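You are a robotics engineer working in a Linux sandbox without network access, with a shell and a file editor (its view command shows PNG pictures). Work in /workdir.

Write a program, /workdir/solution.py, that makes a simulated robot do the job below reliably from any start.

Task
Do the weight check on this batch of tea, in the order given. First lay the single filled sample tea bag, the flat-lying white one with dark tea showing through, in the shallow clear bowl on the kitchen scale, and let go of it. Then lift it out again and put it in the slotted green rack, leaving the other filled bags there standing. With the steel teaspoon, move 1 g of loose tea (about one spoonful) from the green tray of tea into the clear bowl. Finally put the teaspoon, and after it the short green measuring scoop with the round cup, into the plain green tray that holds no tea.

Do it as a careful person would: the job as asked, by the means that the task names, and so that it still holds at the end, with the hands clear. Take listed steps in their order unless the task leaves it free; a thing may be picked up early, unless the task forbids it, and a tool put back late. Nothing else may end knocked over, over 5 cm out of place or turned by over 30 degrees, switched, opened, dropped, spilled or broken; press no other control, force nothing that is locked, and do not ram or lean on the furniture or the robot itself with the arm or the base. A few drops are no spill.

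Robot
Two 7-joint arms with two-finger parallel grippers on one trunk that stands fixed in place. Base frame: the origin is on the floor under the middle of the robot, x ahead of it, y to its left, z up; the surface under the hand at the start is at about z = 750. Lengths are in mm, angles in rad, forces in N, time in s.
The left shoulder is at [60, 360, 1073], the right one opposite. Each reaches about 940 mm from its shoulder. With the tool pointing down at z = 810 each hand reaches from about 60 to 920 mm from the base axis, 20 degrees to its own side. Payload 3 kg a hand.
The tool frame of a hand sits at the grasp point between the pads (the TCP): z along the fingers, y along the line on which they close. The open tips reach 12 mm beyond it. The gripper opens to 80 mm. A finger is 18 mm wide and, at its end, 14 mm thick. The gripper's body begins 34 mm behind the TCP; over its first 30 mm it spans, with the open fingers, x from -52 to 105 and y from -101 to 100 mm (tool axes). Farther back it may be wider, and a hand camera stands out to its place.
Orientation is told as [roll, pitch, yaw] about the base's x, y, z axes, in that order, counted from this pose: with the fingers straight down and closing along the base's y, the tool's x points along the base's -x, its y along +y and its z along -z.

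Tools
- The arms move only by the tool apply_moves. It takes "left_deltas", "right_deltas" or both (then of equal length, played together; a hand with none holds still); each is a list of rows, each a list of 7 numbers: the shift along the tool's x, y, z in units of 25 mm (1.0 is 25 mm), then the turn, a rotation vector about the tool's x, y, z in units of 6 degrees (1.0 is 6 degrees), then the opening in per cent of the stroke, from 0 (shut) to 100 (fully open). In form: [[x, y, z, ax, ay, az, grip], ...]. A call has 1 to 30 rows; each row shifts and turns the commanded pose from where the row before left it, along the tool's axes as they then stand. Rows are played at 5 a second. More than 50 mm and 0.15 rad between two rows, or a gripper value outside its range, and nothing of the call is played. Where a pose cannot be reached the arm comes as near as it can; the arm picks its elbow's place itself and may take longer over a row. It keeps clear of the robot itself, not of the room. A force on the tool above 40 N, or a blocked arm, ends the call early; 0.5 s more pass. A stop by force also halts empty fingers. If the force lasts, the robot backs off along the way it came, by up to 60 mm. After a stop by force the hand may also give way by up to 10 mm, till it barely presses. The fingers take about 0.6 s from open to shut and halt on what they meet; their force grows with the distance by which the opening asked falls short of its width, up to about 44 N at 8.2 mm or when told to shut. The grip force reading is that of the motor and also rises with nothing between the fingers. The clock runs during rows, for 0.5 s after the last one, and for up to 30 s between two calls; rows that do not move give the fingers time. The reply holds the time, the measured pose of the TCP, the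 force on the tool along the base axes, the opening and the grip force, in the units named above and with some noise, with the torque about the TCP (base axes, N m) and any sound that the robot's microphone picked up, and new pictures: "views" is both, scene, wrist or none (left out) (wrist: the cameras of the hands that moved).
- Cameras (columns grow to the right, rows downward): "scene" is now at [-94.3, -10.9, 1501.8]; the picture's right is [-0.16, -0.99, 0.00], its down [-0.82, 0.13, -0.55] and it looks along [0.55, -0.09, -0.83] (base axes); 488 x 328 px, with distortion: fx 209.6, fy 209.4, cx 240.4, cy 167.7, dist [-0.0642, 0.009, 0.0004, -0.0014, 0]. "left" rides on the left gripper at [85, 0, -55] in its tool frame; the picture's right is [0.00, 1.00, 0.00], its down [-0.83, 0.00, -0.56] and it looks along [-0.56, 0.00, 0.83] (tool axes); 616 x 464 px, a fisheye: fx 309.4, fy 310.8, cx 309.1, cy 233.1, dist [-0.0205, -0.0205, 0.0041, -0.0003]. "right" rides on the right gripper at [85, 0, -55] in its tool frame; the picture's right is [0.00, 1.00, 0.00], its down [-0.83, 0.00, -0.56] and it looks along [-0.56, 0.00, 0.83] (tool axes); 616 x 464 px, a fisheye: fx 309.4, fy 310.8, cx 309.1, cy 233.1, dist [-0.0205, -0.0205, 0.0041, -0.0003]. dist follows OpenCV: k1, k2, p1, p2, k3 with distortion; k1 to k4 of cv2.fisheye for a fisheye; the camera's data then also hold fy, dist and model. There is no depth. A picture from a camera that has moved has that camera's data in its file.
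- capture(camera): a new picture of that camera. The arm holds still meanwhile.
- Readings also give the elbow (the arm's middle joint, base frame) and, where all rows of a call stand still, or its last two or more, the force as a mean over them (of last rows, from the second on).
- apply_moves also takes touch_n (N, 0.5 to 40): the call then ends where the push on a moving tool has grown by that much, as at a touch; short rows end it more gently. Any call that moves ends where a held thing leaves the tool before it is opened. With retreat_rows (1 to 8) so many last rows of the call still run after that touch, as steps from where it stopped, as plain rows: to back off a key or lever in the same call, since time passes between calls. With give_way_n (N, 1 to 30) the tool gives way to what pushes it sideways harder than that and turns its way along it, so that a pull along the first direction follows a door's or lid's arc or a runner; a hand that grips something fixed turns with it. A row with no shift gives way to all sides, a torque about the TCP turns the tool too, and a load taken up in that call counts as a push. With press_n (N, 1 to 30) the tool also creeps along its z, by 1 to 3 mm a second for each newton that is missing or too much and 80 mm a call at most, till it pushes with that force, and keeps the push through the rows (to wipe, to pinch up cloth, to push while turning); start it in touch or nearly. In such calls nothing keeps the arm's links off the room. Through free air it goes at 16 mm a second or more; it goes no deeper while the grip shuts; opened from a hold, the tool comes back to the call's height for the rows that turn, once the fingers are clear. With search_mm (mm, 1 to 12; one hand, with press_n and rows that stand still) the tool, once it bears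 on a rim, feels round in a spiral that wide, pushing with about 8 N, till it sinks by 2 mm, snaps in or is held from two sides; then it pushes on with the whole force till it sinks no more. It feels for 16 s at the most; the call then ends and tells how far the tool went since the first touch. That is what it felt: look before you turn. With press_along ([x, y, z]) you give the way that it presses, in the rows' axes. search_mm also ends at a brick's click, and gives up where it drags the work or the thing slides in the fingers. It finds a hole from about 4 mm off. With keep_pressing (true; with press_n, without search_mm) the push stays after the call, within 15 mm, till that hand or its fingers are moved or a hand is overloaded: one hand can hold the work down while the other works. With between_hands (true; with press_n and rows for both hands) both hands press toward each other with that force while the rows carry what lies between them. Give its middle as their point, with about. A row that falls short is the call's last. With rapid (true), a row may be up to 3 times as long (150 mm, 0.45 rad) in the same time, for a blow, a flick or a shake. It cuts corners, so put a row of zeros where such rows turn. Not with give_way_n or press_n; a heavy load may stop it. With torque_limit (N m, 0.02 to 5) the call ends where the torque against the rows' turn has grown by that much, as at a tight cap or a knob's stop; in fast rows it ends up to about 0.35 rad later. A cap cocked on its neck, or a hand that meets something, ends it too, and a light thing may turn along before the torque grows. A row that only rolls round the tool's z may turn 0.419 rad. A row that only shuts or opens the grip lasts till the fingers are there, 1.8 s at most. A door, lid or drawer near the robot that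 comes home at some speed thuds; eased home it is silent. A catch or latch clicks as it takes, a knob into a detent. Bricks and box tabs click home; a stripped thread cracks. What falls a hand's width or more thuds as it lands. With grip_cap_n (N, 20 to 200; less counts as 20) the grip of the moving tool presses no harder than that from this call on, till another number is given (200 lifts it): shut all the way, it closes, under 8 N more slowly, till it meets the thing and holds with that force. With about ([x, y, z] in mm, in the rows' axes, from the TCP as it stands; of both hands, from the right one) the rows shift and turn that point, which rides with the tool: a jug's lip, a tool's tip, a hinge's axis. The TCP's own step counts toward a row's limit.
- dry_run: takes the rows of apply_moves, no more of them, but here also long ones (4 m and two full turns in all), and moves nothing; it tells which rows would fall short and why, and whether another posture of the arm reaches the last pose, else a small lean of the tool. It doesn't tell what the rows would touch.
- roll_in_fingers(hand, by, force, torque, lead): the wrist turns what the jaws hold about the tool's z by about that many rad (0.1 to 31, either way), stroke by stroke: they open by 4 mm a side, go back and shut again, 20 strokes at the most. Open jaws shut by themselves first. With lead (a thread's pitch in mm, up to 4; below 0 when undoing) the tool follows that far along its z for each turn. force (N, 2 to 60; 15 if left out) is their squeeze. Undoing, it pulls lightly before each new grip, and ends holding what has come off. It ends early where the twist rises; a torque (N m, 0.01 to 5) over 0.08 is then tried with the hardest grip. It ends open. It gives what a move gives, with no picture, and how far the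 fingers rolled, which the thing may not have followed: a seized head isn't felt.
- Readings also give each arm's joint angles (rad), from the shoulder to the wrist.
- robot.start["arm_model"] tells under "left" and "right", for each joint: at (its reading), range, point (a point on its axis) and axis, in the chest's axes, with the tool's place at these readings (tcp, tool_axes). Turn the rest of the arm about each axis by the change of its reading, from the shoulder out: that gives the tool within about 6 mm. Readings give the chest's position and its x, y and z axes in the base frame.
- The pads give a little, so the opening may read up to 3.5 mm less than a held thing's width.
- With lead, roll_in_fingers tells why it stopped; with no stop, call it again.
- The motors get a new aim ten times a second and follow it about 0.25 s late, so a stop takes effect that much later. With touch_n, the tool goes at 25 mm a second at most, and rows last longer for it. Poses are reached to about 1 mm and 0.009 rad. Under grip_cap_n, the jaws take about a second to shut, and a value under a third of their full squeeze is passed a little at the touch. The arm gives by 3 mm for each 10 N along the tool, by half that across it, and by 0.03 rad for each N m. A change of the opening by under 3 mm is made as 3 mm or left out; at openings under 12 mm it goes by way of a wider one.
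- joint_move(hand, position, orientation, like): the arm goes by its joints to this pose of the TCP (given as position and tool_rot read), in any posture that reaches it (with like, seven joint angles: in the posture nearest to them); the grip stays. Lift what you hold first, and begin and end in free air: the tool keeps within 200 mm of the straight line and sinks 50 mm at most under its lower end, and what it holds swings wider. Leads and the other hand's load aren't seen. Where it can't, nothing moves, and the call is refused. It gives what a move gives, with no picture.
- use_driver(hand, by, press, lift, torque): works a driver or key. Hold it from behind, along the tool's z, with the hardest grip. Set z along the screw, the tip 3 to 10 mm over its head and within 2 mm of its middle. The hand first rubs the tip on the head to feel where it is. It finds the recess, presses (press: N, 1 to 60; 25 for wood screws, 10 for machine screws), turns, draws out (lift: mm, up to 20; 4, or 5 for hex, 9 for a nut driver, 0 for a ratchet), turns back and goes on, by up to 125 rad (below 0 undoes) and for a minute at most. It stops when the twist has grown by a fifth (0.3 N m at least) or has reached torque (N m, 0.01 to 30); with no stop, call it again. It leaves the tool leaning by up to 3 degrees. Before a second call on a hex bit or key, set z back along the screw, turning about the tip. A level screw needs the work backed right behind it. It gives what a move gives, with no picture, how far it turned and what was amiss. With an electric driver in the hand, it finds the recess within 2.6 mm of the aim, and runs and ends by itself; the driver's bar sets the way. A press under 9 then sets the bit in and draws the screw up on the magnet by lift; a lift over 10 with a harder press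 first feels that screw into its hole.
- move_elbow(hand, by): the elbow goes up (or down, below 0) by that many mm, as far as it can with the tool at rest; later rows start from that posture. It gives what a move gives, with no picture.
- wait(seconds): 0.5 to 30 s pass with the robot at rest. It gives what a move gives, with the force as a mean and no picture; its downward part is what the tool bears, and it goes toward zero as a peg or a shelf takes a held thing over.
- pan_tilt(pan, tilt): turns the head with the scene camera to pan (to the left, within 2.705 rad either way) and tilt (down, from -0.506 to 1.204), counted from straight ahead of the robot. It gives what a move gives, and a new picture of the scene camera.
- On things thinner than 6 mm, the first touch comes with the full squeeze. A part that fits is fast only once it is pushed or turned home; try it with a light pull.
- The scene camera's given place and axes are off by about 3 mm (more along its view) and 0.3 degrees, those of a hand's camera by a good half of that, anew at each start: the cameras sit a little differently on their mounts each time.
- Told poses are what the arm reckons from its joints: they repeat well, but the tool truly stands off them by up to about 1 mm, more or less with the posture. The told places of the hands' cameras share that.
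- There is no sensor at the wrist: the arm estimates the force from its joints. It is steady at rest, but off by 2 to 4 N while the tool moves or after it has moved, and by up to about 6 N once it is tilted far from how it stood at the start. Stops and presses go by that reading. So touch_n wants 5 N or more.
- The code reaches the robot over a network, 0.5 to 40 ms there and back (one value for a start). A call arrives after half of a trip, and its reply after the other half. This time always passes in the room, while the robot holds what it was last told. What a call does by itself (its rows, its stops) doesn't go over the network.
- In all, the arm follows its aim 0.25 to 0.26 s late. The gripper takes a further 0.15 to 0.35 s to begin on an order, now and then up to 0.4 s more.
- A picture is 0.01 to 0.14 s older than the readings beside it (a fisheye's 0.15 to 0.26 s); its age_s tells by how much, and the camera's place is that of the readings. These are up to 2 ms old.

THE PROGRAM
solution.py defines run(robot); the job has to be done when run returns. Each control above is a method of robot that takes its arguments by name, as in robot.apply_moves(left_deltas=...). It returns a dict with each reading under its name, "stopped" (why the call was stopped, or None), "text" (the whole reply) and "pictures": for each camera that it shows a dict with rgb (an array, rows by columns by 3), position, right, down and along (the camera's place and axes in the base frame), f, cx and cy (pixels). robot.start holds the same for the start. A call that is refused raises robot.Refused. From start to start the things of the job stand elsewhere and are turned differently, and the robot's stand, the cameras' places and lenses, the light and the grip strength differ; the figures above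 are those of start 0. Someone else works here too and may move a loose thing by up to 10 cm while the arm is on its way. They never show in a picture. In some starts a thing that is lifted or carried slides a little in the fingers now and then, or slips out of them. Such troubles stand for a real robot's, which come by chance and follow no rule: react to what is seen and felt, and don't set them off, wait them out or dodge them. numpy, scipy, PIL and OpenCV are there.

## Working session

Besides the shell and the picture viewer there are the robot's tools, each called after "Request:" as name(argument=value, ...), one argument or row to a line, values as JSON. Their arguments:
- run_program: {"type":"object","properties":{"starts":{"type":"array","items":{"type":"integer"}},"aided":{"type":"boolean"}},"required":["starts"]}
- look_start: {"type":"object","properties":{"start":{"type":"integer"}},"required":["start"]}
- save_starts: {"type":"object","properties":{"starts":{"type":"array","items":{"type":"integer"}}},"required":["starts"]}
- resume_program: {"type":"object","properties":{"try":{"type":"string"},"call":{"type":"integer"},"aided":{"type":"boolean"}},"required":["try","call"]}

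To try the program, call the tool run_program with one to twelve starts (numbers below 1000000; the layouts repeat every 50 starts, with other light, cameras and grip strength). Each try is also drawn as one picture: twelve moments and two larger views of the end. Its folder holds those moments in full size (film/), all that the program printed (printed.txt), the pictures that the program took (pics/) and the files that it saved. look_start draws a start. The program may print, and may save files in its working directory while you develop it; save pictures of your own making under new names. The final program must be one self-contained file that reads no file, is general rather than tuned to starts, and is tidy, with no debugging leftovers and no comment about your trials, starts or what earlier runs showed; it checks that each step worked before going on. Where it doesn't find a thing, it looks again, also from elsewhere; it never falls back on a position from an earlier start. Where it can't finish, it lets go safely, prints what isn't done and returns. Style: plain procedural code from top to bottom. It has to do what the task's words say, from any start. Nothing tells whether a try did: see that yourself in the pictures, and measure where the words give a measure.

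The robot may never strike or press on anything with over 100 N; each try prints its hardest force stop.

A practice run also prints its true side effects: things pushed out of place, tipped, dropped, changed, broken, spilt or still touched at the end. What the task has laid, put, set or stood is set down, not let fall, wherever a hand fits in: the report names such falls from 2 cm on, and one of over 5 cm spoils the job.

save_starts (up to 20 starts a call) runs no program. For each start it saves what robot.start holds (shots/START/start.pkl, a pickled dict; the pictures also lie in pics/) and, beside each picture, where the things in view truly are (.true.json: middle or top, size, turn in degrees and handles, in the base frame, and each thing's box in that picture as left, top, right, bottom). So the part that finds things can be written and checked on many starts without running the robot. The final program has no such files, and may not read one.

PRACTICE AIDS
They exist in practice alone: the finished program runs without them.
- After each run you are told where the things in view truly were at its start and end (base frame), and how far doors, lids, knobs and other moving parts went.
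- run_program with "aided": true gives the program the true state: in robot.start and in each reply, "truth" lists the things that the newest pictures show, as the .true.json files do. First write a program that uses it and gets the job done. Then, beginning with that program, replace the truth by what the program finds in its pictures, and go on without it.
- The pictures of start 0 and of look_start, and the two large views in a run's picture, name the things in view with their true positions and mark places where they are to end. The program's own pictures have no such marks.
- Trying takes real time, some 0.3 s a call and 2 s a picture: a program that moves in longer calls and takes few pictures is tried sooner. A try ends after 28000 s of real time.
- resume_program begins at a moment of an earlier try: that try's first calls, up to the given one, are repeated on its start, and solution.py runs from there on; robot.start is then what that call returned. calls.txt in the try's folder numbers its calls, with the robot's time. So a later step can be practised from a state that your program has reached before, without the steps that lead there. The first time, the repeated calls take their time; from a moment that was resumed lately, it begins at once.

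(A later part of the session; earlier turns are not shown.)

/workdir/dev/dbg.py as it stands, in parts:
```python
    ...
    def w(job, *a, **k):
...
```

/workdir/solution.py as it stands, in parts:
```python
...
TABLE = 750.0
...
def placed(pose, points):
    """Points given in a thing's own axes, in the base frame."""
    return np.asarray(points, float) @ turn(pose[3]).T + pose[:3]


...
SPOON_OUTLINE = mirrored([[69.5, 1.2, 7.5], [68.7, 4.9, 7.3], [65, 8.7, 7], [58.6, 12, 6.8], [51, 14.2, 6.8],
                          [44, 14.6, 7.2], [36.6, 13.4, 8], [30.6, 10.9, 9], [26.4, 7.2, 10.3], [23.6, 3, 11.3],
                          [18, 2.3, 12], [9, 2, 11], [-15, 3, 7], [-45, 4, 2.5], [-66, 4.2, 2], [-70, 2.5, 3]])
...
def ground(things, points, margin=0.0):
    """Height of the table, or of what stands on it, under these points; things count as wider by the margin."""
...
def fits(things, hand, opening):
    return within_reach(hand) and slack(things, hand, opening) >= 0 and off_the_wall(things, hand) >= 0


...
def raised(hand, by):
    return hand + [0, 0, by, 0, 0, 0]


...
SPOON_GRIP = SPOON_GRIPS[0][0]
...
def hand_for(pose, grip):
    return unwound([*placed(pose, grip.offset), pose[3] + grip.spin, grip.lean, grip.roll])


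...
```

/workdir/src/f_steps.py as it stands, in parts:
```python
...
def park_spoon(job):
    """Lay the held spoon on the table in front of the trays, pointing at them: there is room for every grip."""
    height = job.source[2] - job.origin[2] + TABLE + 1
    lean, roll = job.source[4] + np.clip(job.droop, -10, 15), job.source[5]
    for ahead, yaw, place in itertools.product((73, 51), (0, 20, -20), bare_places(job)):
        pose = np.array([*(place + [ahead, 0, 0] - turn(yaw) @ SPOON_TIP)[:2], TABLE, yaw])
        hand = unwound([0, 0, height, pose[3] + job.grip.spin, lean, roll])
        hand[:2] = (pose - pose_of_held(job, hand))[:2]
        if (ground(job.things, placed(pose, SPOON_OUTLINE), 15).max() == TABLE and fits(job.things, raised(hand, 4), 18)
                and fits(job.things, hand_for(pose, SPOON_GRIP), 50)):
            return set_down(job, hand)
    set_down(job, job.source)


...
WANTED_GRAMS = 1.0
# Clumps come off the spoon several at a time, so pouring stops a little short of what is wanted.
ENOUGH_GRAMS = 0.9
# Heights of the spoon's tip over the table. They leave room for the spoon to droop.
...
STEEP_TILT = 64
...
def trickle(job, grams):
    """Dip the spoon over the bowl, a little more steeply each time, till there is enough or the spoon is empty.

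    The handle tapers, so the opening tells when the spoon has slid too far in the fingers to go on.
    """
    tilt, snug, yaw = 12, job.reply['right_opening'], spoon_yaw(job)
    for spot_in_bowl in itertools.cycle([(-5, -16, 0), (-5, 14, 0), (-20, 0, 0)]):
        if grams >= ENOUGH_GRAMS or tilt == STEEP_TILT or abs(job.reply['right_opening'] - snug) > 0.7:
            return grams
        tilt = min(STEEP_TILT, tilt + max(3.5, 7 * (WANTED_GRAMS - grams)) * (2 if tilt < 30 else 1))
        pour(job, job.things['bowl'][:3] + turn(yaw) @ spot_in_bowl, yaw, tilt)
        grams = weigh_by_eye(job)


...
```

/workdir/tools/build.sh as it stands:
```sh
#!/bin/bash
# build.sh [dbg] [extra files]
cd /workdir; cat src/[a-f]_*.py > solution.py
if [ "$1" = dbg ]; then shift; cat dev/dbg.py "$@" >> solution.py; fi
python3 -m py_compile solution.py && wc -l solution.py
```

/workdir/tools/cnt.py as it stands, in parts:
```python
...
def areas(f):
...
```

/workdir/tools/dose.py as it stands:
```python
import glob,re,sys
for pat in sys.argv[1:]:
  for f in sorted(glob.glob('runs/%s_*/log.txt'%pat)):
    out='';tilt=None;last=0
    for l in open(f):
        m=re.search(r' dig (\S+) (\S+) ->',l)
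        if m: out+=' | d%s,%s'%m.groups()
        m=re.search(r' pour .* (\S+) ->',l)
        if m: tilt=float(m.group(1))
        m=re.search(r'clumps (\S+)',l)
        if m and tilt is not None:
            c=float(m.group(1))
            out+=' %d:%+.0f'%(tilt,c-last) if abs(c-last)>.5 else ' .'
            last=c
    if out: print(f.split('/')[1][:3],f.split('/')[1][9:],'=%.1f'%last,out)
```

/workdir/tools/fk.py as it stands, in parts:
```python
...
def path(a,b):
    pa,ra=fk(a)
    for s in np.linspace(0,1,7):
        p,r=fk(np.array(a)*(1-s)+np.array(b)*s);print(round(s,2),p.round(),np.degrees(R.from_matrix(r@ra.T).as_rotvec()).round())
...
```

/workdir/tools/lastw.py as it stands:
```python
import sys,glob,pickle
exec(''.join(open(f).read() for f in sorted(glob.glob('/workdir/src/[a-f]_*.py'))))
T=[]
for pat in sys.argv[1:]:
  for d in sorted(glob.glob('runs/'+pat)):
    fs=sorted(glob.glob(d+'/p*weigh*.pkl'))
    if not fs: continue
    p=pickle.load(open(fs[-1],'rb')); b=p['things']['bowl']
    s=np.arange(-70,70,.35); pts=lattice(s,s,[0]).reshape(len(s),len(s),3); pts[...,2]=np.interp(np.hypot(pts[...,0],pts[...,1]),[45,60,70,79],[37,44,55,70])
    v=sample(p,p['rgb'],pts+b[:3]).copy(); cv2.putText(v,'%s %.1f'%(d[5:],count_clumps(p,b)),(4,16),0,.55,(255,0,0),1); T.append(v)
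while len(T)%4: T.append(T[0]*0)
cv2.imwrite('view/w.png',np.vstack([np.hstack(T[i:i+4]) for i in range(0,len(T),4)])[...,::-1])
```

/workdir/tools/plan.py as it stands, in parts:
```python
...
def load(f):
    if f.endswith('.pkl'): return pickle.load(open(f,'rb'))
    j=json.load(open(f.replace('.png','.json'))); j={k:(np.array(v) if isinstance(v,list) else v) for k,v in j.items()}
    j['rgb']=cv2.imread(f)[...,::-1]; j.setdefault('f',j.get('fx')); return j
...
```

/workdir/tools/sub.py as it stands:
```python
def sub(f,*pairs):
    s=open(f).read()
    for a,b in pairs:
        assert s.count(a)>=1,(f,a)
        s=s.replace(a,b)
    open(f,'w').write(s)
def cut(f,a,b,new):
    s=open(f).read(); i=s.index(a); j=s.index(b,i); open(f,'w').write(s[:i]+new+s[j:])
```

Request:
run_program(
  starts=[420,421,422,423,424,425,426,427,428,429,455,459],
  aided=true,
)

```text
start 420: the program ran to its end; ended at 494 s after 302 calls; force stops 0; side effects: none; picture: runs/081_start420/film.png
truly, at the start (base frame, mm): sample tea bag middle [590.0, 17.0, 757.0], turned -90.0 degrees; weighing bowl middle [729.0, -364.0, 801.0], turned -90.0 degrees; slotted rack middle [801.0, 215.0, 781.0], turned -90.0 degrees; teaspoon middle [532.0, -116.0, 757.0], turned -54.0 degrees; tea tray middle [802.0, -180.0, 780.0], turned -89.0 degrees; bright green tray middle [791.0, -14.0, 780.0], turned -87.0 degrees; measuring scoop middle [527.0, -313.0, 763.0], turned 83.0 degrees; tare button middle [639.0, -351.0, 772.0], slid to -0.0 (shut 0.0, open 2.0); power button middle [645.0, -331.0, 772.0], slid to -0.0 (shut 0.0, open 2.0); kitchen scale middle [706.0, -358.0, 766.0], turned -105.0 degrees; empty tea bag middle [677.0, -507.0, 758.0]; empty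 tea bag middle [687.0, -516.0, 757.0]; filled tea bag middle [703.0, 123.0, 825.0], turned -89.0 degrees; empty tea bag middle [766.0, -516.0, 797.0]; pink basket middle [747.0, -513.0, 786.0], turned -91.0 degrees; filled tea bag middle [723.0, 123.0, 825.0], turned -90.0 degrees
truly, at the end (base frame, mm): sample tea bag middle [638.0, 171.0, 781.0]; weighing bowl middle [729.0, -364.0, 801.0], turned -90.0 degrees; slotted rack middle [801.0, 215.0, 781.0], turned -90.0 degrees; teaspoon middle [800.0, -40.0, 761.0], turned 3.0 degrees; tea tray middle [802.0, -180.0, 780.0], turned -89.0 degrees; bright green tray middle [791.0, -14.0, 780.0], turned -87.0 degrees; measuring scoop middle [724.0, -7.0, 767.0], turned 62.0 degrees; kitchen scale middle [706.0, -358.0, 766.0], turned -105.0 degrees; empty tea bag middle [677.0, -507.0, 758.0]; empty tea bag middle [687.0, -516.0, 757.0]; pink basket middle [747.0, -513.0, 786.0], turned -91.0 degrees; empty tea bag middle [766.0, -516.0, 797.0]
truly, parts that move: tare button slides from 0 (shut) to 2 (open) mm: -0 at the start, -0 to -0 on the way, -0 at the end; power button slides from 0 (shut) to 2 (open) mm: -0 at the start, -0 to -0 on the way, -0 at the end
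tea in the bowl: about 0.92 g
done

start 421: the program ran to its end; ended at 661 s after 399 calls; force stops 0; side effects: none; picture: runs/081_start421/film.png
truly, at the start (base frame, mm): sample tea bag middle [590.0, 117.0, 757.0], turned -90.0 degrees; weighing bowl middle [729.0, -264.0, 801.0], turned -90.0 degrees; slotted rack middle [801.0, 315.0, 781.0], turned -90.0 degrees; teaspoon middle [548.0, -79.0, 757.0], turned -121.0 degrees; tea tray middle [802.0, -80.0, 780.0], turned -88.0 degrees; bright green tray middle [791.0, 86.0, 780.0], turned -87.0 degrees; measuring scoop middle [549.0, -200.0, 763.0], turned 0.0 degrees; tare button middle [639.0, -251.0, 772.0], slid to -0.0 (shut 0.0, open 2.0); power button middle [645.0, -231.0, 772.0], slid to -0.0 (shut 0.0, open 2.0); filled tea bag middle [703.0, 223.0, 825.0], turned -89.0 degrees; filled tea bag middle [723.0, 224.0, 825.0], turned -90.0 degrees; filled tea bag middle [710.0, 300.0, 825.0], turned -89.0 degrees; filled tea bag middle [740.0, 223.0, 824.0], turned -89.0 degrees; filled tea bag middle [727.0, 299.0, 826.0], turned -91.0 degrees; kitchen scale middle [706.0, -258.0, 766.0], turned -105.0 degrees; filled tea bag middle [757.0, 222.0, 826.0], turned -90.0 degrees
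truly, at the end (base frame, mm): sample tea bag middle [635.0, 254.0, 781.0]; weighing bowl middle [730.0, -264.0, 801.0], turned -90.0 degrees; slotted rack middle [801.0, 315.0, 781.0], turned -90.0 degrees; teaspoon middle [750.0, 57.0, 761.0], turned 1.0 degrees; tea tray middle [802.0, -80.0, 780.0], turned -89.0 degrees; bright green tray middle [791.0, 86.0, 780.0], turned -87.0 degrees; measuring scoop middle [727.0, 93.0, 767.0], turned 38.0 degrees; tare button middle [639.0, -251.0, 772.0], slid to -0.0 (shut 0.0, open 2.0); power button middle [645.0, -231.0, 772.0], slid to -0.0 (shut 0.0, open 2.0); empty tea bag middle [676.0, -402.0, 756.0]; empty tea bag middle [677.0, -406.0, 758.0]; kitchen scale middle [706.0, -258.0, 766.0], turned -105.0 degrees; empty tea bag middle [687.0, -416.0, 757.0]; pink basket middle [747.0, -412.0, 786.0], turned -91.0 degrees; empty tea bag middle [766.0, -415.0, 797.0]; bag bundle middle [795.0, -414.0, 798.0], turned -91.0 degrees
truly, parts that move: tare button slides from 0 (shut) to 2 (open) mm: -0 at the start, -0 to -0 on the way, -0 at the end; power button slides from 0 (shut) to 2 (open) mm: -0 at the start, -0 to -0 on the way, -0 at the end
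tea in the bowl: about 0.92 g
done

start 422: the program ran to its end; ended at 481 s after 305 calls; force stops 0; side effects: none; picture: runs/081_start422/film.png
truly, at the start (base frame, mm): sample tea bag middle [490.0, 17.0, 757.0], turned -90.0 degrees; weighing bowl middle [629.0, -364.0, 801.0], turned -90.0 degrees; slotted rack middle [701.0, 215.0, 781.0], turned -90.0 degrees; teaspoon middle [468.0, -137.0, 757.0], turned 175.0 degrees; tea tray middle [702.0, -180.0, 780.0], turned -88.0 degrees; bright green tray middle [691.0, -14.0, 780.0], turned -87.0 degrees; measuring scoop middle [423.0, -308.0, 763.0], turned -71.0 degrees; tare button middle [539.0, -351.0, 772.0], slid to -0.0 (shut 0.0, open 2.0); power button middle [545.0, -331.0, 772.0], slid to -0.0 (shut 0.0, open 2.0); kitchen scale middle [606.0, -358.0, 766.0], turned -105.0 degrees; empty tea bag middle [577.0, -506.0, 758.0]; empty tea bag middle [587.0, -516.0, 757.0]; empty tea bag middle [666.0, -515.0, 797.0]; pink basket middle [647.0, -512.0, 786.0], turned -91.0 degrees; bag bundle middle [695.0, -514.0, 798.0], turned -91.0 degrees; bag bundle middle [720.0, -514.0, 798.0], turned -92.0 degrees
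truly, at the end (base frame, mm): sample tea bag middle [547.0, 166.0, 781.0]; weighing bowl middle [626.0, -361.0, 801.0], turned -91.0 degrees; slotted rack middle [701.0, 216.0, 781.0], turned -90.0 degrees; teaspoon middle [720.0, -37.0, 761.0], turned 3.0 degrees; tea tray middle [702.0, -180.0, 780.0], turned -88.0 degrees; bright green tray middle [691.0, -14.0, 780.0], turned -87.0 degrees; measuring scoop middle [616.0, -30.0, 767.0], turned -137.0 degrees; power button middle [545.0, -331.0, 772.0], slid to -0.0 (shut 0.0, open 2.0); tare button middle [539.0, -351.0, 772.0], slid to -0.0 (shut 0.0, open 2.0); kitchen scale middle [606.0, -358.0, 766.0], turned -105.0 degrees; empty tea bag middle [577.0, -506.0, 758.0]; empty tea bag middle [587.0, -516.0, 757.0]; empty tea bag middle [666.0, -515.0, 797.0]; pink basket middle [647.0, -512.0, 786.0], turned -91.0 degrees; bag bundle middle [695.0, -514.0, 798.0], turned -91.0 degrees; filled tea bag middle [617.0, 274.0, 826.0], turned -89.0 degrees
truly, parts that move: tare button slides from 0 (shut) to 2 (open) mm: -0 at the start, -0 to -0 on the way, -0 at the end; power button slides from 0 (shut) to 2 (open) mm: -0 at the start, -0 to -0 on the way, -0 at the end
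put_bag_in_rack: the bag has slid in the fingers
tea in the bowl: about 0.92 g
done

start 423: the program ran to its end; ended at 501 s after 307 calls; force stops 0; side effects: none; picture: runs/081_start423/film.png
truly, at the start (base frame, mm): sample tea bag middle [590.0, 17.0, 757.0], turned -90.0 degrees; weighing bowl middle [729.0, -364.0, 801.0], turned -90.0 degrees; slotted rack middle [801.0, 215.0, 781.0], turned -90.0 degrees; teaspoon middle [595.0, -144.0, 757.0], turned -105.0 degrees; tea tray middle [802.0, -180.0, 780.0], turned -88.0 degrees; bright green tray middle [791.0, -14.0, 780.0], turned -87.0 degrees; measuring scoop middle [534.0, -513.0, 763.0], turned -15.0 degrees; kitchen scale middle [706.0, -358.0, 766.0], turned -105.0 degrees; empty tea bag middle [677.0, -506.0, 758.0]; empty tea bag middle [676.0, -502.0, 756.0]; empty tea bag middle [766.0, -515.0, 797.0]; empty tea bag middle [687.0, -516.0, 757.0]; pink basket middle [747.0, -512.0, 786.0], turned -91.0 degrees; bag bundle middle [795.0, -514.0, 798.0], turned -91.0 degrees; bag bundle middle [820.0, -514.0, 798.0], turned -92.0 degrees; filled tea bag middle [703.0, 123.0, 825.0], turned -89.0 degrees
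truly, at the end (base frame, mm): sample tea bag middle [646.0, 164.0, 781.0]; weighing bowl middle [730.0, -364.0, 801.0], turned -90.0 degrees; slotted rack middle [801.0, 215.0, 781.0], turned -90.0 degrees; teaspoon middle [809.0, -40.0, 761.0], turned 4.0 degrees; tea tray middle [802.0, -180.0, 780.0], turned -88.0 degrees; bright green tray middle [791.0, -14.0, 780.0], turned -87.0 degrees; measuring scoop middle [724.0, -8.0, 767.0], turned 39.0 degrees; kitchen scale middle [706.0, -358.0, 766.0], turned -105.0 degrees; empty tea bag middle [677.0, -506.0, 758.0]; empty tea bag middle [687.0, -516.0, 757.0]; pink basket middle [747.0, -512.0, 786.0], turned -91.0 degrees; empty tea bag middle [766.0, -515.0, 797.0]
truly, parts that move: tare button slides from 0 (shut) to 2 (open) mm: -0 at the start, -0 to -0 on the way, -0 at the end; power button slides from 0 (shut) to 2 (open) mm: -0 at the start, -0 to -0 on the way, -0 at the end
tea in the bowl: about 1.01 g
done

start 424: the program ran to its end; ended at 556 s after 337 calls; force stops 0; side effects: none; picture: runs/081_start424/film.png
truly, at the start (base frame, mm): sample tea bag middle [540.0, 67.0, 757.0], turned -90.0 degrees; weighing bowl middle [679.0, -314.0, 801.0], turned -90.0 degrees; slotted rack middle [751.0, 265.0, 781.0], turned -90.0 degrees; teaspoon middle [527.0, -57.0, 757.0], turned -75.0 degrees; tea tray middle [752.0, -130.0, 780.0], turned -89.0 degrees; bright green tray middle [741.0, 36.0, 780.0], turned -87.0 degrees; measuring scoop middle [492.0, -514.0, 763.0], turned -104.0 degrees; empty tea bag middle [716.0, -466.0, 797.0]; empty tea bag middle [627.0, -457.0, 758.0]; empty tea bag middle [626.0, -452.0, 756.0]; empty tea bag middle [617.0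, -458.0, 754.0]; empty tea bag middle [626.0, -463.0, 755.0]; tare button middle [589.0, -301.0, 772.0], slid to -0.0 (shut 0.0, open 2.0); empty tea bag middle [637.0, -466.0, 757.0]; pink basket middle [697.0, -463.0, 786.0], turned -91.0 degrees; power button middle [595.0, -281.0, 772.0], slid to -0.0 (shut 0.0, open 2.0)
truly, at the end (base frame, mm): sample tea bag middle [590.0, 218.0, 781.0]; weighing bowl middle [680.0, -313.0, 801.0], turned -90.0 degrees; slotted rack middle [751.0, 265.0, 781.0], turned -90.0 degrees; teaspoon middle [770.0, 11.0, 761.0], turned 3.0 degrees; tea tray middle [752.0, -130.0, 780.0], turned -89.0 degrees; bright green tray middle [741.0, 36.0, 780.0], turned -87.0 degrees; measuring scoop middle [655.0, 23.0, 767.0], turned -96.0 degrees; tare button middle [589.0, -301.0, 772.0], slid to -0.0 (shut 0.0, open 2.0); power button middle [595.0, -281.0, 772.0], slid to -0.0 (shut 0.0, open 2.0); kitchen scale middle [656.0, -308.0, 766.0], turned -105.0 degrees; empty tea bag middle [627.0, -457.0, 758.0]; empty tea bag middle [637.0, -466.0, 757.0]; pink basket middle [697.0, -463.0, 786.0], turned -91.0 degrees; empty tea bag middle [716.0, -466.0, 797.0]; bag bundle middle [745.0, -464.0, 798.0], turned -91.0 degrees; filled tea bag middle [667.0, 324.0, 826.0], turned -89.0 degrees
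truly, parts that move: tare button slides from 0 (shut) to 2 (open) mm: -0 at the start, -0 to -0 on the way, -0 at the end; power button slides from 0 (shut) to 2 (open) mm: -0 at the start, -0 to -0 on the way, -0 at the end
tea in the bowl: about 0.92 g
done

start 425: the program ran to its end; ended at 505 s after 302 calls; force stops 0; side effects: none; picture: runs/081_start425/film.png
truly, at the start (base frame, mm): sample tea bag middle [540.0, 117.0, 757.0], turned -90.0 degrees; weighing bowl middle [679.0, -264.0, 801.0], turned -90.0 degrees; slotted rack middle [751.0, 315.0, 781.0], turned -90.0 degrees; teaspoon middle [490.0, -44.0, 757.0], turned 119.0 degrees; tea tray middle [752.0, -80.0, 780.0], turned -89.0 degrees; bright green tray middle [741.0, 86.0, 780.0], turned -87.0 degrees; measuring scoop middle [481.0, -337.0, 763.0], turned 166.0 degrees; tare button middle [589.0, -251.0, 772.0], slid to -0.0 (shut 0.0, open 2.0); power button middle [595.0, -231.0, 772.0], slid to -0.0 (shut 0.0, open 2.0); filled tea bag middle [653.0, 223.0, 825.0], turned -89.0 degrees; filled tea bag middle [673.0, 223.0, 825.0], turned -90.0 degrees; filled tea bag middle [660.0, 299.0, 825.0], turned -89.0 degrees; filled tea bag middle [690.0, 223.0, 824.0], turned -89.0 degrees; kitchen scale middle [656.0, -258.0, 766.0], turned -105.0 degrees; filled tea bag middle [677.0, 298.0, 826.0], turned -91.0 degrees; filled tea bag middle [707.0, 222.0, 826.0], turned -90.0 degrees
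truly, at the end (base frame, mm): sample tea bag middle [588.0, 255.0, 781.0]; weighing bowl middle [679.0, -264.0, 801.0], turned -90.0 degrees; slotted rack middle [751.0, 315.0, 781.0], turned -90.0 degrees; teaspoon middle [750.0, 59.0, 761.0], turned 3.0 degrees; tea tray middle [752.0, -80.0, 780.0], turned -89.0 degrees; bright green tray middle [741.0, 86.0, 780.0], turned -87.0 degrees; measuring scoop middle [663.0, 91.0, 767.0], turned 40.0 degrees; tare button middle [589.0, -251.0, 772.0], slid to -0.0 (shut 0.0, open 2.0); power button middle [595.0, -231.0, 772.0], slid to -0.0 (shut 0.0, open 2.0); kitchen scale middle [656.0, -258.0, 766.0], turned -105.0 degrees; empty tea bag middle [626.0, -402.0, 756.0]; empty tea bag middle [627.0, -407.0, 758.0]; empty tea bag middle [637.0, -416.0, 757.0]; pink basket middle [697.0, -413.0, 786.0], turned -91.0 degrees; empty tea bag middle [716.0, -416.0, 797.0]; bag bundle middle [745.0, -414.0, 798.0], turned -91.0 degrees
truly, parts that move: tare button slides from 0 (shut) to 2 (open) mm: -0 at the start, -0 to -0 on the way, -0 at the end; power button slides from 0 (shut) to 2 (open) mm: -0 at the start, -0 to -0 on the way, -0 at the end
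tea in the bowl: about 0.92 g
done

start 426: the program ran to its end; ended at 390 s after 240 calls; force stops 0; side effects: none; picture: runs/081_start426/film.png
truly, at the start (base frame, mm): sample tea bag middle [540.0, 17.0, 757.0], turned -90.0 degrees; weighing bowl middle [679.0, -364.0, 801.0], turned -90.0 degrees; slotted rack middle [751.0, 215.0, 781.0], turned -90.0 degrees; teaspoon middle [471.0, -218.0, 757.0], turned -86.0 degrees; tea tray middle [752.0, -180.0, 780.0], turned -88.0 degrees; bright green tray middle [741.0, -14.0, 780.0], turned -87.0 degrees; measuring scoop middle [475.0, -384.0, 763.0], turned 5.0 degrees; filled tea bag middle [653.0, 123.0, 825.0], turned -89.0 degrees; filled tea bag middle [673.0, 124.0, 825.0], turned -90.0 degrees; kitchen scale middle [656.0, -358.0, 766.0], turned -105.0 degrees; filled tea bag middle [690.0, 123.0, 824.0], turned -89.0 degrees; filled tea bag middle [660.0, 200.0, 825.0], turned -89.0 degrees; empty tea bag middle [716.0, -515.0, 797.0]; empty tea bag middle [626.0, -502.0, 756.0]; empty tea bag middle [627.0, -506.0, 758.0]; empty tea bag middle [617.0, -508.0, 754.0]
truly, at the end (base frame, mm): sample tea bag middle [586.0, 172.0, 781.0]; weighing bowl middle [679.0, -364.0, 801.0], turned -90.0 degrees; slotted rack middle [751.0, 215.0, 781.0], turned -90.0 degrees; teaspoon middle [769.0, -39.0, 761.0], turned 2.0 degrees; tea tray middle [752.0, -180.0, 780.0], turned -88.0 degrees; bright green tray middle [741.0, -14.0, 780.0], turned -87.0 degrees; measuring scoop middle [671.0, -5.0, 767.0], turned 57.0 degrees; power button middle [595.0, -331.0, 772.0], slid to -0.0 (shut 0.0, open 2.0); tare button middle [589.0, -351.0, 772.0], slid to -0.0 (shut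 0.0, open 2.0); kitchen scale middle [656.0, -358.0, 766.0], turned -105.0 degrees; empty tea bag middle [627.0, -506.0, 758.0]; empty tea bag middle [637.0, -516.0, 757.0]; pink basket middle [697.0, -512.0, 786.0], turned -91.0 degrees; empty tea bag middle [716.0, -515.0, 797.0]; bag bundle middle [745.0, -514.0, 798.0], turned -91.0 degrees; filled tea bag middle [667.0, 274.0, 826.0], turned -89.0 degrees
truly, parts that move: tare button slides from 0 (shut) to 2 (open) mm: -0 at the start, -0 to -0 on the way, -0 at the end; power button slides from 0 (shut) to 2 (open) mm: -0 at the start, -0 to -0 on the way, -0 at the end
tea in the bowl: about 0.92 g
done

start 427: the program ran to its end; ended at 640 s after 404 calls; force stops 0; side effects: none; picture: runs/081_start427/film.png
truly, at the start (base frame, mm): sample tea bag middle [540.0, 67.0, 757.0], turned -90.0 degrees; weighing bowl middle [679.0, -314.0, 801.0], turned -90.0 degrees; slotted rack middle [751.0, 265.0, 781.0], turned -90.0 degrees; teaspoon middle [500.0, -68.0, 757.0], turned 137.0 degrees; tea tray middle [880.0, -219.0, 780.0], turned 0.0 degrees; bright green tray middle [741.0, 36.0, 780.0], turned -87.0 degrees; measuring scoop middle [475.0, -311.0, 763.0], turned 5.0 degrees; filled tea bag middle [653.0, 173.0, 825.0], turned -89.0 degrees; filled tea bag middle [673.0, 174.0, 825.0], turned -90.0 degrees; filled tea bag middle [660.0, 250.0, 825.0], turned -89.0 degrees; filled tea bag middle [690.0, 173.0, 824.0], turned -89.0 degrees; filled tea bag middle [677.0, 249.0, 826.0], turned -91.0 degrees; filled tea bag middle [707.0, 172.0, 826.0], turned -90.0 degrees; filled tea bag middle [697.0, 249.0, 824.0], turned -89.0 degrees; filled tea bag middle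 [728.0, 173.0, 825.0], turned -91.0 degrees; filled tea bag middle [715.0, 247.0, 825.0], turned -89.0 degrees
truly, at the end (base frame, mm): sample tea bag middle [592.0, 217.0, 781.0]; weighing bowl middle [680.0, -314.0, 801.0], turned -90.0 degrees; slotted rack middle [751.0, 266.0, 781.0], turned -90.0 degrees; teaspoon middle [769.0, 9.0, 761.0], turned 3.0 degrees; tea tray middle [880.0, -219.0, 780.0], turned 0.0 degrees; bright green tray middle [741.0, 36.0, 780.0], turned -87.0 degrees; measuring scoop middle [672.0, 43.0, 767.0], turned 57.0 degrees; tare button middle [589.0, -301.0, 772.0], slid to -0.0 (shut 0.0, open 2.0); power button middle [595.0, -281.0, 772.0], slid to -0.0 (shut 0.0, open 2.0); kitchen scale middle [656.0, -308.0, 766.0], turned -105.0 degrees; empty tea bag middle [626.0, -452.0, 756.0]; empty tea bag middle [627.0, -456.0, 758.0]; empty tea bag middle [637.0, -466.0, 757.0]; pink basket middle [697.0, -462.0, 786.0], turned -91.0 degrees; empty tea bag middle [716.0, -465.0, 797.0]; bag bundle middle [745.0, -464.0, 798.0], turned -91.0 degrees
truly, parts that move: power button slides from 0 (shut) to 2 (open) mm: -0 at the start, -0 to -0 on the way, -0 at the end; tare button slides from 0 (shut) to 2 (open) mm: -0 at the start, -0 to -0 on the way, -0 at the end
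dose_tea: stopped in row 4 (right hand): the held thing left the tool; the commanded pose is now the measured one
tea in the bowl: about 0.92 g
done

start 428: the program ran to its end; ended at 432 s after 268 calls; force stops 0; side effects: none; picture: runs/081_start428/film.png
truly, at the start (base frame, mm): sample tea bag middle [490.0, 67.0, 757.0], turned -90.0 degrees; weighing bowl middle [629.0, -314.0, 801.0], turned -90.0 degrees; slotted rack middle [701.0, 265.0, 781.0], turned -90.0 degrees; teaspoon middle [433.0, -108.0, 757.0], turned 110.0 degrees; tea tray middle [702.0, -130.0, 780.0], turned -89.0 degrees; bright green tray middle [691.0, 36.0, 780.0], turned -87.0 degrees; measuring scoop middle [432.0, -552.0, 763.0], turned -104.0 degrees; empty tea bag middle [666.0, -466.0, 797.0]; filled tea bag middle [603.0, 173.0, 825.0], turned -89.0 degrees; pink basket middle [647.0, -463.0, 786.0], turned -91.0 degrees; bag bundle middle [695.0, -464.0, 798.0], turned -91.0 degrees; filled tea bag middle [623.0, 173.0, 825.0], turned -90.0 degrees; tare button middle [539.0, -301.0, 772.0], slid to -0.0 (shut 0.0, open 2.0); empty tea bag middle [577.0, -457.0, 758.0]; empty tea bag middle [576.0, -452.0, 756.0]; empty tea bag middle [567.0, -458.0, 754.0]
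truly, at the end (base frame, mm): sample tea bag middle [533.0, 225.0, 782.0]; weighing bowl middle [629.0, -315.0, 801.0], turned -90.0 degrees; slotted rack middle [701.0, 265.0, 781.0], turned -90.0 degrees; teaspoon middle [721.0, 12.0, 761.0], turned 3.0 degrees; tea tray middle [702.0, -130.0, 780.0], turned -89.0 degrees; bright green tray middle [691.0, 36.0, 780.0], turned -87.0 degrees; measuring scoop middle [600.0, 23.0, 767.0], turned -123.0 degrees; tare button middle [539.0, -301.0, 772.0], slid to -0.0 (shut 0.0, open 2.0); power button middle [545.0, -281.0, 772.0], slid to -0.0 (shut 0.0, open 2.0); kitchen scale middle [606.0, -308.0, 766.0], turned -105.0 degrees; empty tea bag middle [576.0, -452.0, 756.0]; empty tea bag middle [577.0, -457.0, 758.0]; empty tea bag middle [587.0, -466.0, 757.0]; empty tea bag middle [666.0, -466.0, 797.0]; pink basket middle [647.0, -463.0, 786.0], turned -91.0 degrees; bag bundle middle [695.0, -464.0, 798.0], turned -91.0 degrees
truly, parts that move: tare button slides from 0 (shut) to 2 (open) mm: -0 at the start, -0 to -0 on the way, -0 at the end; power button slides from 0 (shut) to 2 (open) mm: -0 at the start, -0 to -0 on the way, -0 at the end
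tea in the bowl: about 0.92 g
done

start 429: the program ran to its end; ended at 921 s after 522 calls; force stops 0; side effects: none; picture: runs/081_start429/film.png
truly, at the start (base frame, mm): sample tea bag middle [540.0, 67.0, 757.0], turned -90.0 degrees; weighing bowl middle [679.0, -314.0, 801.0], turned -90.0 degrees; slotted rack middle [751.0, 265.0, 781.0], turned -90.0 degrees; teaspoon middle [508.0, -102.0, 757.0], turned -135.0 degrees; tea tray middle [752.0, -130.0, 780.0], turned -89.0 degrees; bright green tray middle [741.0, 36.0, 780.0], turned -87.0 degrees; measuring scoop middle [488.0, -365.0, 763.0], turned -68.0 degrees; filled tea bag middle [673.0, 173.0, 825.0], turned -90.0 degrees; filled tea bag middle [690.0, 173.0, 824.0], turned -89.0 degrees; filled tea bag middle [653.0, 173.0, 825.0], turned -89.0 degrees; filled tea bag middle [707.0, 172.0, 826.0], turned -90.0 degrees; filled tea bag middle [728.0, 173.0, 825.0], turned -91.0 degrees; filled tea bag middle [745.0, 173.0, 825.0], turned -90.0 degrees; filled tea bag middle [767.0, 173.0, 824.0], turned -91.0 degrees; filled tea bag middle [677.0, 248.0, 826.0], turned -91.0 degrees; filled tea bag middle [784.0, 171.0, 827.0], turned -91.0 degrees
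truly, at the end (base frame, mm): sample tea bag middle [589.0, 215.0, 781.0]; weighing bowl middle [679.0, -315.0, 801.0], turned -90.0 degrees; slotted rack middle [751.0, 265.0, 781.0], turned -90.0 degrees; teaspoon middle [769.0, 11.0, 761.0], turned 3.0 degrees; tea tray middle [752.0, -130.0, 780.0], turned -89.0 degrees; bright green tray middle [740.0, 36.0, 780.0], turned -87.0 degrees; measuring scoop middle [670.0, 45.0, 767.0], turned 57.0 degrees; tare button middle [589.0, -301.0, 772.0], slid to -0.0 (shut 0.0, open 2.0); power button middle [595.0, -281.0, 772.0], slid to -0.0 (shut 0.0, open 2.0); kitchen scale middle [656.0, -308.0, 766.0], turned -105.0 degrees; empty tea bag middle [626.0, -452.0, 756.0]; empty tea bag middle [627.0, -457.0, 758.0]; empty tea bag middle [637.0, -466.0, 757.0]; pink basket middle [697.0, -463.0, 786.0], turned -91.0 degrees; empty tea bag middle [716.0, -466.0, 797.0]; bag bundle middle [745.0, -464.0, 798.0], turned -91.0 degrees
truly, parts that move: tare button slides from 0 (shut) to 2 (open) mm: -0 at the start, -0 to -0 on the way, -0 at the end; power button slides from 0 (shut) to 2 (open) mm: -0 at the start, -0 to -0 on the way, -0 at the end
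tea in the bowl: about 0.92 g
done

start 455: the program ran to its end; ended at 494 s after 302 calls; force stops 0; side effects: none; picture: runs/081_start455/film.png
truly, at the start (base frame, mm): sample tea bag middle [590.0, 17.0, 757.0], turned -90.0 degrees; weighing bowl middle [729.0, -364.0, 801.0], turned -90.0 degrees; slotted rack middle [801.0, 215.0, 781.0], turned -90.0 degrees; teaspoon middle [552.0, -153.0, 757.0], turned 122.0 degrees; tea tray middle [802.0, -180.0, 780.0], turned -88.0 degrees; bright green tray middle [791.0, -14.0, 780.0], turned -87.0 degrees; measuring scoop middle [524.0, -446.0, 763.0], turned -120.0 degrees; tare button middle [639.0, -351.0, 772.0], slid to -0.0 (shut 0.0, open 2.0); power button middle [645.0, -331.0, 772.0], slid to -0.0 (shut 0.0, open 2.0); empty tea bag middle [676.0, -502.0, 756.0]; empty tea bag middle [677.0, -506.0, 758.0]; empty tea bag middle [687.0, -516.0, 757.0]; kitchen scale middle [706.0, -358.0, 766.0], turned -105.0 degrees; empty tea bag middle [766.0, -515.0, 797.0]; pink basket middle [747.0, -512.0, 786.0], turned -91.0 degrees; bag bundle middle [795.0, -514.0, 798.0], turned -91.0 degrees
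truly, at the end (base frame, mm): sample tea bag middle [647.0, 165.0, 781.0]; weighing bowl middle [729.0, -364.0, 801.0], turned -90.0 degrees; slotted rack middle [801.0, 216.0, 781.0], turned -90.0 degrees; teaspoon middle [822.0, -39.0, 761.0], turned 2.0 degrees; tea tray middle [802.0, -180.0, 780.0], turned -88.0 degrees; bright green tray middle [791.0, -14.0, 780.0], turned -87.0 degrees; measuring scoop middle [707.0, -29.0, 767.0], turned -86.0 degrees; kitchen scale middle [706.0, -358.0, 766.0], turned -105.0 degrees; empty tea bag middle [677.0, -506.0, 758.0]; empty tea bag middle [687.0, -516.0, 757.0]; pink basket middle [747.0, -512.0, 786.0], turned -91.0 degrees; empty tea bag middle [766.0, -515.0, 797.0]
truly, parts that move: tare button slides from 0 (shut) to 2 (open) mm: -0 at the start, -0 to -0 on the way, -0 at the end; power button slides from 0 (shut) to 2 (open) mm: -0 at the start, -0 to -0 on the way, -0 at the end
tea in the bowl: about 0.92 g
done

start 459: the program ran to its end; ended at 513 s after 322 calls; force stops 0; side effects: none; picture: runs/081_start459/film.png
truly, at the start (base frame, mm): sample tea bag middle [540.0, 67.0, 757.0], turned -90.0 degrees; weighing bowl middle [679.0, -314.0, 801.0], turned -90.0 degrees; slotted rack middle [751.0, 265.0, 781.0], turned -90.0 degrees; teaspoon middle [465.0, -55.0, 757.0], turned -98.0 degrees; tea tray middle [752.0, -130.0, 780.0], turned -89.0 degrees; bright green tray middle [741.0, 36.0, 780.0], turned -87.0 degrees; measuring scoop middle [482.0, -243.0, 763.0], turned -68.0 degrees; filled tea bag middle [653.0, 173.0, 825.0], turned -89.0 degrees; filled tea bag middle [673.0, 173.0, 825.0], turned -90.0 degrees; filled tea bag middle [690.0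, 173.0, 824.0], turned -89.0 degrees; filled tea bag middle [707.0, 172.0, 826.0], turned -90.0 degrees; filled tea bag middle [660.0, 249.0, 825.0], turned -89.0 degrees; filled tea bag middle [677.0, 248.0, 826.0], turned -91.0 degrees; filled tea bag middle [728.0, 173.0, 825.0], turned -91.0 degrees; filled tea bag middle [698.0, 249.0, 824.0], turned -89.0 degrees; filled tea bag middle [745.0, 173.0, 825.0], turned -90.0 degrees
truly, at the end (base frame, mm): sample tea bag middle [595.0, 216.0, 781.0]; weighing bowl middle [679.0, -315.0, 801.0], turned -90.0 degrees; slotted rack middle [751.0, 265.0, 781.0], turned -90.0 degrees; teaspoon middle [768.0, 13.0, 761.0], turned 3.0 degrees; tea tray middle [752.0, -130.0, 780.0], turned -89.0 degrees; bright green tray middle [741.0, 36.0, 780.0], turned -87.0 degrees; measuring scoop middle [659.0, 24.0, 767.0], turned -123.0 degrees; tare button middle [589.0, -301.0, 772.0], slid to -0.0 (shut 0.0, open 2.0); power button middle [595.0, -281.0, 772.0], slid to -0.0 (shut 0.0, open 2.0); kitchen scale middle [656.0, -308.0, 766.0], turned -105.0 degrees; empty tea bag middle [627.0, -457.0, 758.0]; empty tea bag middle [637.0, -466.0, 757.0]; pink basket middle [697.0, -463.0, 786.0], turned -91.0 degrees; empty tea bag middle [716.0, -466.0, 797.0]; bag bundle middle [745.0, -464.0, 798.0], turned -91.0 degrees; filled tea bag middle [667.0, 324.0, 826.0], turned -89.0 degrees
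truly, parts that move: tare button slides from 0 (shut) to 2 (open) mm: -0 at the start, -0 to -0 on the way, -0 at the end; power button slides from 0 (shut) to 2 (open) mm: -0 at the start, -0 to -0 on the way, -0 at the end
dose_tea: stopped in row 8 (right hand): the held thing left the tool; the commanded pose is now the measured one
tea in the bowl: about 0.92 g
done
```

```bash
cd /workdir; python3 tools/dose.py 081 | sed 's/\(d-\?[0-9]*,[0-9]*\)\.[0-9]*/\1/g' | cut -c1-330; python3 tools/lastw.py '081_*'; python3 -c "
import cv2; i=cv2.imread('view/w.png'); cv2.imwrite('view/w.png',cv2.resize(i,None,fx=.75,fy=.75,interpolation=cv2.INTER_AREA))"; grep "pick_up\|!!\|measure_sp\|set_down\|turn_spoon\|drag" runs/081_start429/log.txt | cut -c1-110
```

```text
081 420 =11.0  | d0,77 26:+2 37:+1 42:+2 . 51:+2 54:+1 58:+1 . . | d-30,63 . . . 36:+1 40:+1
081 421 =11.0  | d0,77 26:+1 38:+1 . . 56:+2 60:+2 64:+2 | d-30,66 . . . . . . . . . 57:+1 . . | d30,63 . . 33:+1 . . . . . 54:+1
081 422 =11.0  | d0,77 26:+3 . . | d-30,73 22:+1 . 36:+1 . . 48:+6
081 423 =12.0  | d0,77 26:+1 . 45:+2 . 55:+3 . . . | d-30,72 . 26:+2 33:+2 36:+2
081 424 =11.0  | d0,77 . 40:+1 46:+2 51:+2 . . . . | d-30,73 20:+1 . . . . 44:+2 48:+1 51:+1 55:+1
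081 425 =11.0  | d0,77 . 40:+1 46:+2 . 56:+2 60:+3 64:+1 | d-30,63 19:+1 . . . . . . . 54:+1
081 426 =11.0  | d0,77 26:+3 36:+3 . . 46:+1 . . . . 64:+4
081 427 =11.0  | d0,77 . . . . 61:+2 . . | d-30,73 . . 41:+1 46:+3 . . 56:+2 | d30,66 19:+2 . . 36:+1
081 428 =11.0  | d0,77 26:+3 . . 46:+3 50:+1 53:+3 . . 64:+1
081 429 =11.0  | d0,77 26:+1 . . 51:+7 . . . . | d-30,66 . . . . . . . . . . . . | d30,66 19:+1 . . . . . 47:+1 . . . . . | d0,66 . . . . . . . . . . 61:+1
081 455 =11.0  | d0,77 26:+1 38:+1 . 50:+4 . . . . | d-30,72 19:+1 . . 36:+1 . . . 50:+3
081 459 =11.0  | d0,77 . 40:+1 46:+1 . 58:+3 . . | d-30,73 . 28:+1 . . 42:+1 45:+4
  84.3   pick_up bag .. -> None hand [508.9  60.8 826.6  29.  -10.1  -0.2] open 1.9 f 22 elbow [ 244. -222. 13
  96.6   set_down [ 654.6 -292.9  806.   -30.   -10.     0. ] -> None hand [ 654.4 -292.6  850.3  -29.8  -10.1
 129.3   pick_up bag .. -> None hand [ 666.7 -310.6  861.7   29.     0.     0.2] open 1.9 f 23 elbow [ 277. -3
 144.0   set_down [582.2 228.4 798.1   0.  -10.    0. ] -> None hand [581.6 228.2 842.2  -0.1 -10.2   0. ] ope
 181.5   pick_up spoon .. -> None hand [ 505.3 -110.9  823.3   45.5   -0.1   -0.2] open 4.4 f 44 elbow [ 239. 
 191.6    set_down [527.2 -91.7 764.4 180.   -0.1  -0.2] -> None hand [527.3 -92.7 808.9 180.4  -0.1  -0.1] op
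 221.4   pick_up spoon .. -> None hand [500.5 -92.8 826.  179.5  19.8   0.1] open 5.9 f 44 elbow [ 215. -261. 
 222.9   measure_spoon -> [1.1 0.1 2.9] p30 truetilt 3 mytilt 0.2 open 5.9
 336.0   measure_spoon -> [4.7 0.4 1. ] p40 truetilt 2 mytilt 0.6 open 5.9
 487.1   measure_spoon -> [ 9.7  0.2 -2.9] p53 truetilt 2 mytilt 0.1 open 6.3
 493.4    set_down [491.4 -89.9 766.9 180.   20.1   0.1] -> None hand [491.3 -89.9 813.  179.8  20.1   0.5] op
 529.1   pick_up spoon .. -> None hand [501.9 -89.6 826.1 180.3  20.    0. ] open 5.9 f 44 elbow [ 216. -260. 
 530.7   measure_spoon -> [-0.3  0.2 -2.1] p57 truetilt 1 mytilt 0.1 open 5.9
 679.5   measure_spoon -> [ 4.3  0.4 -0.6] p70 truetilt 1 mytilt 0.5 open 5.5
 818.2   measure_spoon -> [ 9.2  0.5 -1.1] p82 truetilt 2 mytilt 0.5 open 6.3
 824.2    set_down [491.8 -90.5 766.9 180.   20.5   0. ] -> None hand [492.1 -90.9 811.8 180.   20.2   0.4] op
 852.5   pick_up spoon .. -> None hand [500.8 -90.1 825.9 179.7  20.1   0.1] open 5.7 f 44 elbow [ 232. -288. 
 854.0   measure_spoon -> [ 0.2  0.6 -1.4] p86 truetilt 0 mytilt 0.6 open 5.7
 866.7   set_down [760.4  10.9 788.3 183.2   6.6   0. ] -> None hand [760.8  10.  833.3 183.2   6.5   0.3] ope
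 897.4   pick_up scoop .. -> None hand [ 513.1 -352.9  836.9  -67.2    0.     0.1] open 49.8 f 18 elbow [ 201.
 912.5   set_down [664.1  32.6 781.   57.2   0.    0. ] -> None hand [663.1  32.8 825.7  57.3   0.1  -0.1] ope
```

View /workdir/view/w.png

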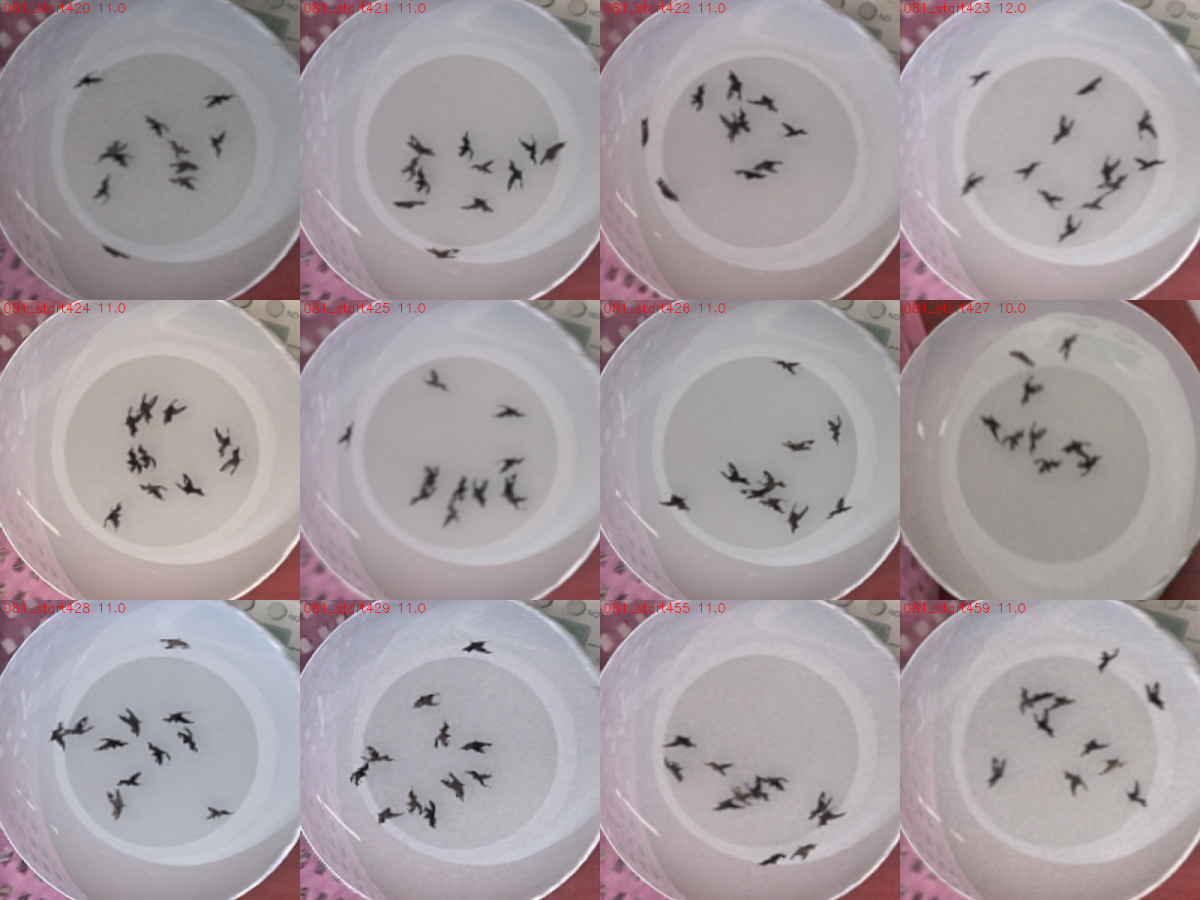

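```bash
cd /workdir; python3 tools/cnt.py '081_*' '080_*' '078_*' '075_*' '073_*' '076_start177' > /dev/null; python3 - <<'E'
import pickle,numpy as np
A=pickle.load(open('dev/areas.pkl','rb'))
R={}
for f,a in A.items():
    d=f.split('/')[1]
    if d not in R:
        p=pickle.load(open(f,'rb')); v=np.array(p['position'])-p['things']['bowl'][:3]-[0,0,37]
        R[d]=[v[2]/np.linalg.norm(v),np.linalg.norm(v),[],None]
    R[d][2]+=[x for x in a if 15<x<62]; R[d][3]=a
for d,(c,r,s,a) in sorted(R.items(),key=lambda e:e[1][0]): print(d,'cos %.2f dist %.0f single %.1f'%(c,r,np.mean(s)),np.sort(a).round().astype(int).tolist() if d[:3]=='081' else '')
E
```

```text
081_start427 cos 0.75 dist 231 single 41.3 [25, 33, 55, 102, 183]
078_start277 cos 0.75 dist 233 single 50.7 
075_start177 cos 0.76 dist 233 single 46.3 
076_start177 cos 0.76 dist 232 single 42.8 
075_start227 cos 0.76 dist 235 single 44.3 
075_start127 cos 0.76 dist 234 single 42.5 
075_start73 cos 0.79 dist 222 single 36.9 
081_start425 cos 0.79 dist 219 single 36.9 [26, 37, 37, 89, 108, 135]
081_start421 cos 0.79 dist 224 single 37.1 [28, 43, 49, 70, 87, 168]
080_start404 cos 0.79 dist 221 single 39.3 
078_start371 cos 0.79 dist 224 single 37.0 
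073_start27 cos 0.79 dist 226 single 42.9 
078_start351 cos 0.79 dist 224 single 39.5 
078_start372 cos 0.79 dist 221 single 42.1 
080_start67 cos 0.79 dist 225 single 39.8 
081_start429 cos 0.79 dist 220 single 41.3 [33, 35, 42, 42, 45, 55, 84, 124]
078_start374 cos 0.79 dist 223 single 39.7 
081_start424 cos 0.79 dist 223 single 46.0 [40, 47, 48, 50, 90, 91, 106]
081_start420 cos 0.80 dist 226 single 38.4 [27, 34, 36, 39, 41, 42, 82, 119]
075_start70 cos 0.80 dist 223 single 39.1 
081_start428 cos 0.80 dist 220 single 36.4 [29, 31, 42, 42, 53, 79, 80, 84]
075_start71 cos 0.80 dist 225 single 41.1 
080_start353 cos 0.80 dist 222 single 30.7 
081_start426 cos 0.80 dist 221 single 37.2 [32, 35, 39, 41, 45, 235]
075_start72 cos 0.80 dist 223 single 41.8 
073_start77 cos 0.80 dist 226 single 38.9 
080_start375 cos 0.80 dist 221 single 34.0 
081_start423 cos 0.80 dist 226 single 34.3 [20, 33, 35, 37, 39, 40, 46, 51, 51, 126]
078_start350 cos 0.80 dist 224 single 39.7 
078_start352 cos 0.80 dist 226 single 41.7 
081_start459 cos 0.80 dist 225 single 44.8 [30, 35, 39, 41, 44, 52, 54, 167]
081_start422 cos 0.80 dist 220 single 39.3 [34, 34, 37, 46, 83, 190]
075_start74 cos 0.80 dist 220 single 37.1 
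081_start455 cos 0.80 dist 224 single 38.2 [30, 44, 46, 47, 91, 182]
078_start364 cos 0.80 dist 220 single 36.4 
078_start375 cos 0.82 dist 218 single 38.6 
```

```bash
cd /workdir; python3 - <<'E'
import sys; sys.path.insert(0,'tools')
from sub import *
sub('src/f_steps.py',
("""# Clumps come off the spoon several at a time, so pouring stops a little short of what is wanted.
""","""# Clumps come off the spoon several at a time, so no new spoonful is fetched for the sake of a single one.
"""),
("if grams >= ENOUGH_GRAMS or tilt == STEEP_TILT","if grams >= WANTED_GRAMS or tilt == STEEP_TILT"),
("max(3.5, 7 *","max(4, 7 *"),
("""        if (ground(job.things, placed(pose, SPOON_OUTLINE), 15).max() == TABLE and fits(job.things, raised(hand, 4), 18)
                and fits(job.things, hand_for(pose, SPOON_GRIP), 50)):
""","""        bare = ground(job.things, placed(pose, SPOON_OUTLINE), 15).max() == TABLE
        if bare and fits(job.things, raised(hand, 4), 18) and fits(job.things, hand_for(pose, SPOON_GRIP), 50):
"""))
E
tools/build.sh; awk 'length>120' solution.py; python3 -m pyflakes solution.py 2>&1 | head; sed -n '/^def trickle/,/^# ---.*tidying/p' solution.py; cp solution.py dev/solution_clean_v2.py
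```

```text
1297 solution.py
python3.13: No module named pyflakes
def trickle(job, grams):
    """Dip the spoon over the bowl, a little more steeply each time, till there is enough or the spoon is empty.

    The handle tapers, so the opening tells when the spoon has slid too far in the fingers to go on.
    """
    tilt, snug, yaw = 12, job.reply['right_opening'], spoon_yaw(job)
    for spot_in_bowl in itertools.cycle([(-5, -16, 0), (-5, 14, 0), (-20, 0, 0)]):
        if grams >= WANTED_GRAMS or tilt == STEEP_TILT or abs(job.reply['right_opening'] - snug) > 0.7:
            return grams
        tilt = min(STEEP_TILT, tilt + max(4, 7 * (WANTED_GRAMS - grams)) * (2 if tilt < 30 else 1))
        pour(job, job.things['bowl'][:3] + turn(yaw) @ spot_in_bowl, yaw, tilt)
        grams = weigh_by_eye(job)


def dose_tea(job):
    """Fetch about as much as is missing till there is enough in the bowl: from three lanes, deeper with each round."""
    for kind in ('plain tray', 'bowl', 'tea tray'):
        locate(job, kind)
    hold_spoon(job, SLIP_FOR_SPOONING)
    grams = weigh_by_eye(job)
    while grams < ENOUGH_GRAMS:
        if job.digs == 15:
            raise Mishap('the spoon brings up too little tea')
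        beside, farthest = ((0, 77), (-30, 73), (30, 73))[job.digs % 3]
        dig(job, beside, min(55 + 35 * (WANTED_GRAMS - grams), farthest) + 6 * (job.digs // 3))
        grams = trickle(job, grams)
        empty_spoon(job)
        if grams < ENOUGH_GRAMS:
            hold_spoon(job, SLIP_FOR_SPOONING)
    print(f'tea in the bowl: about {grams:.2f} g')


# ---------------------------------------------------------------- tidying up
```

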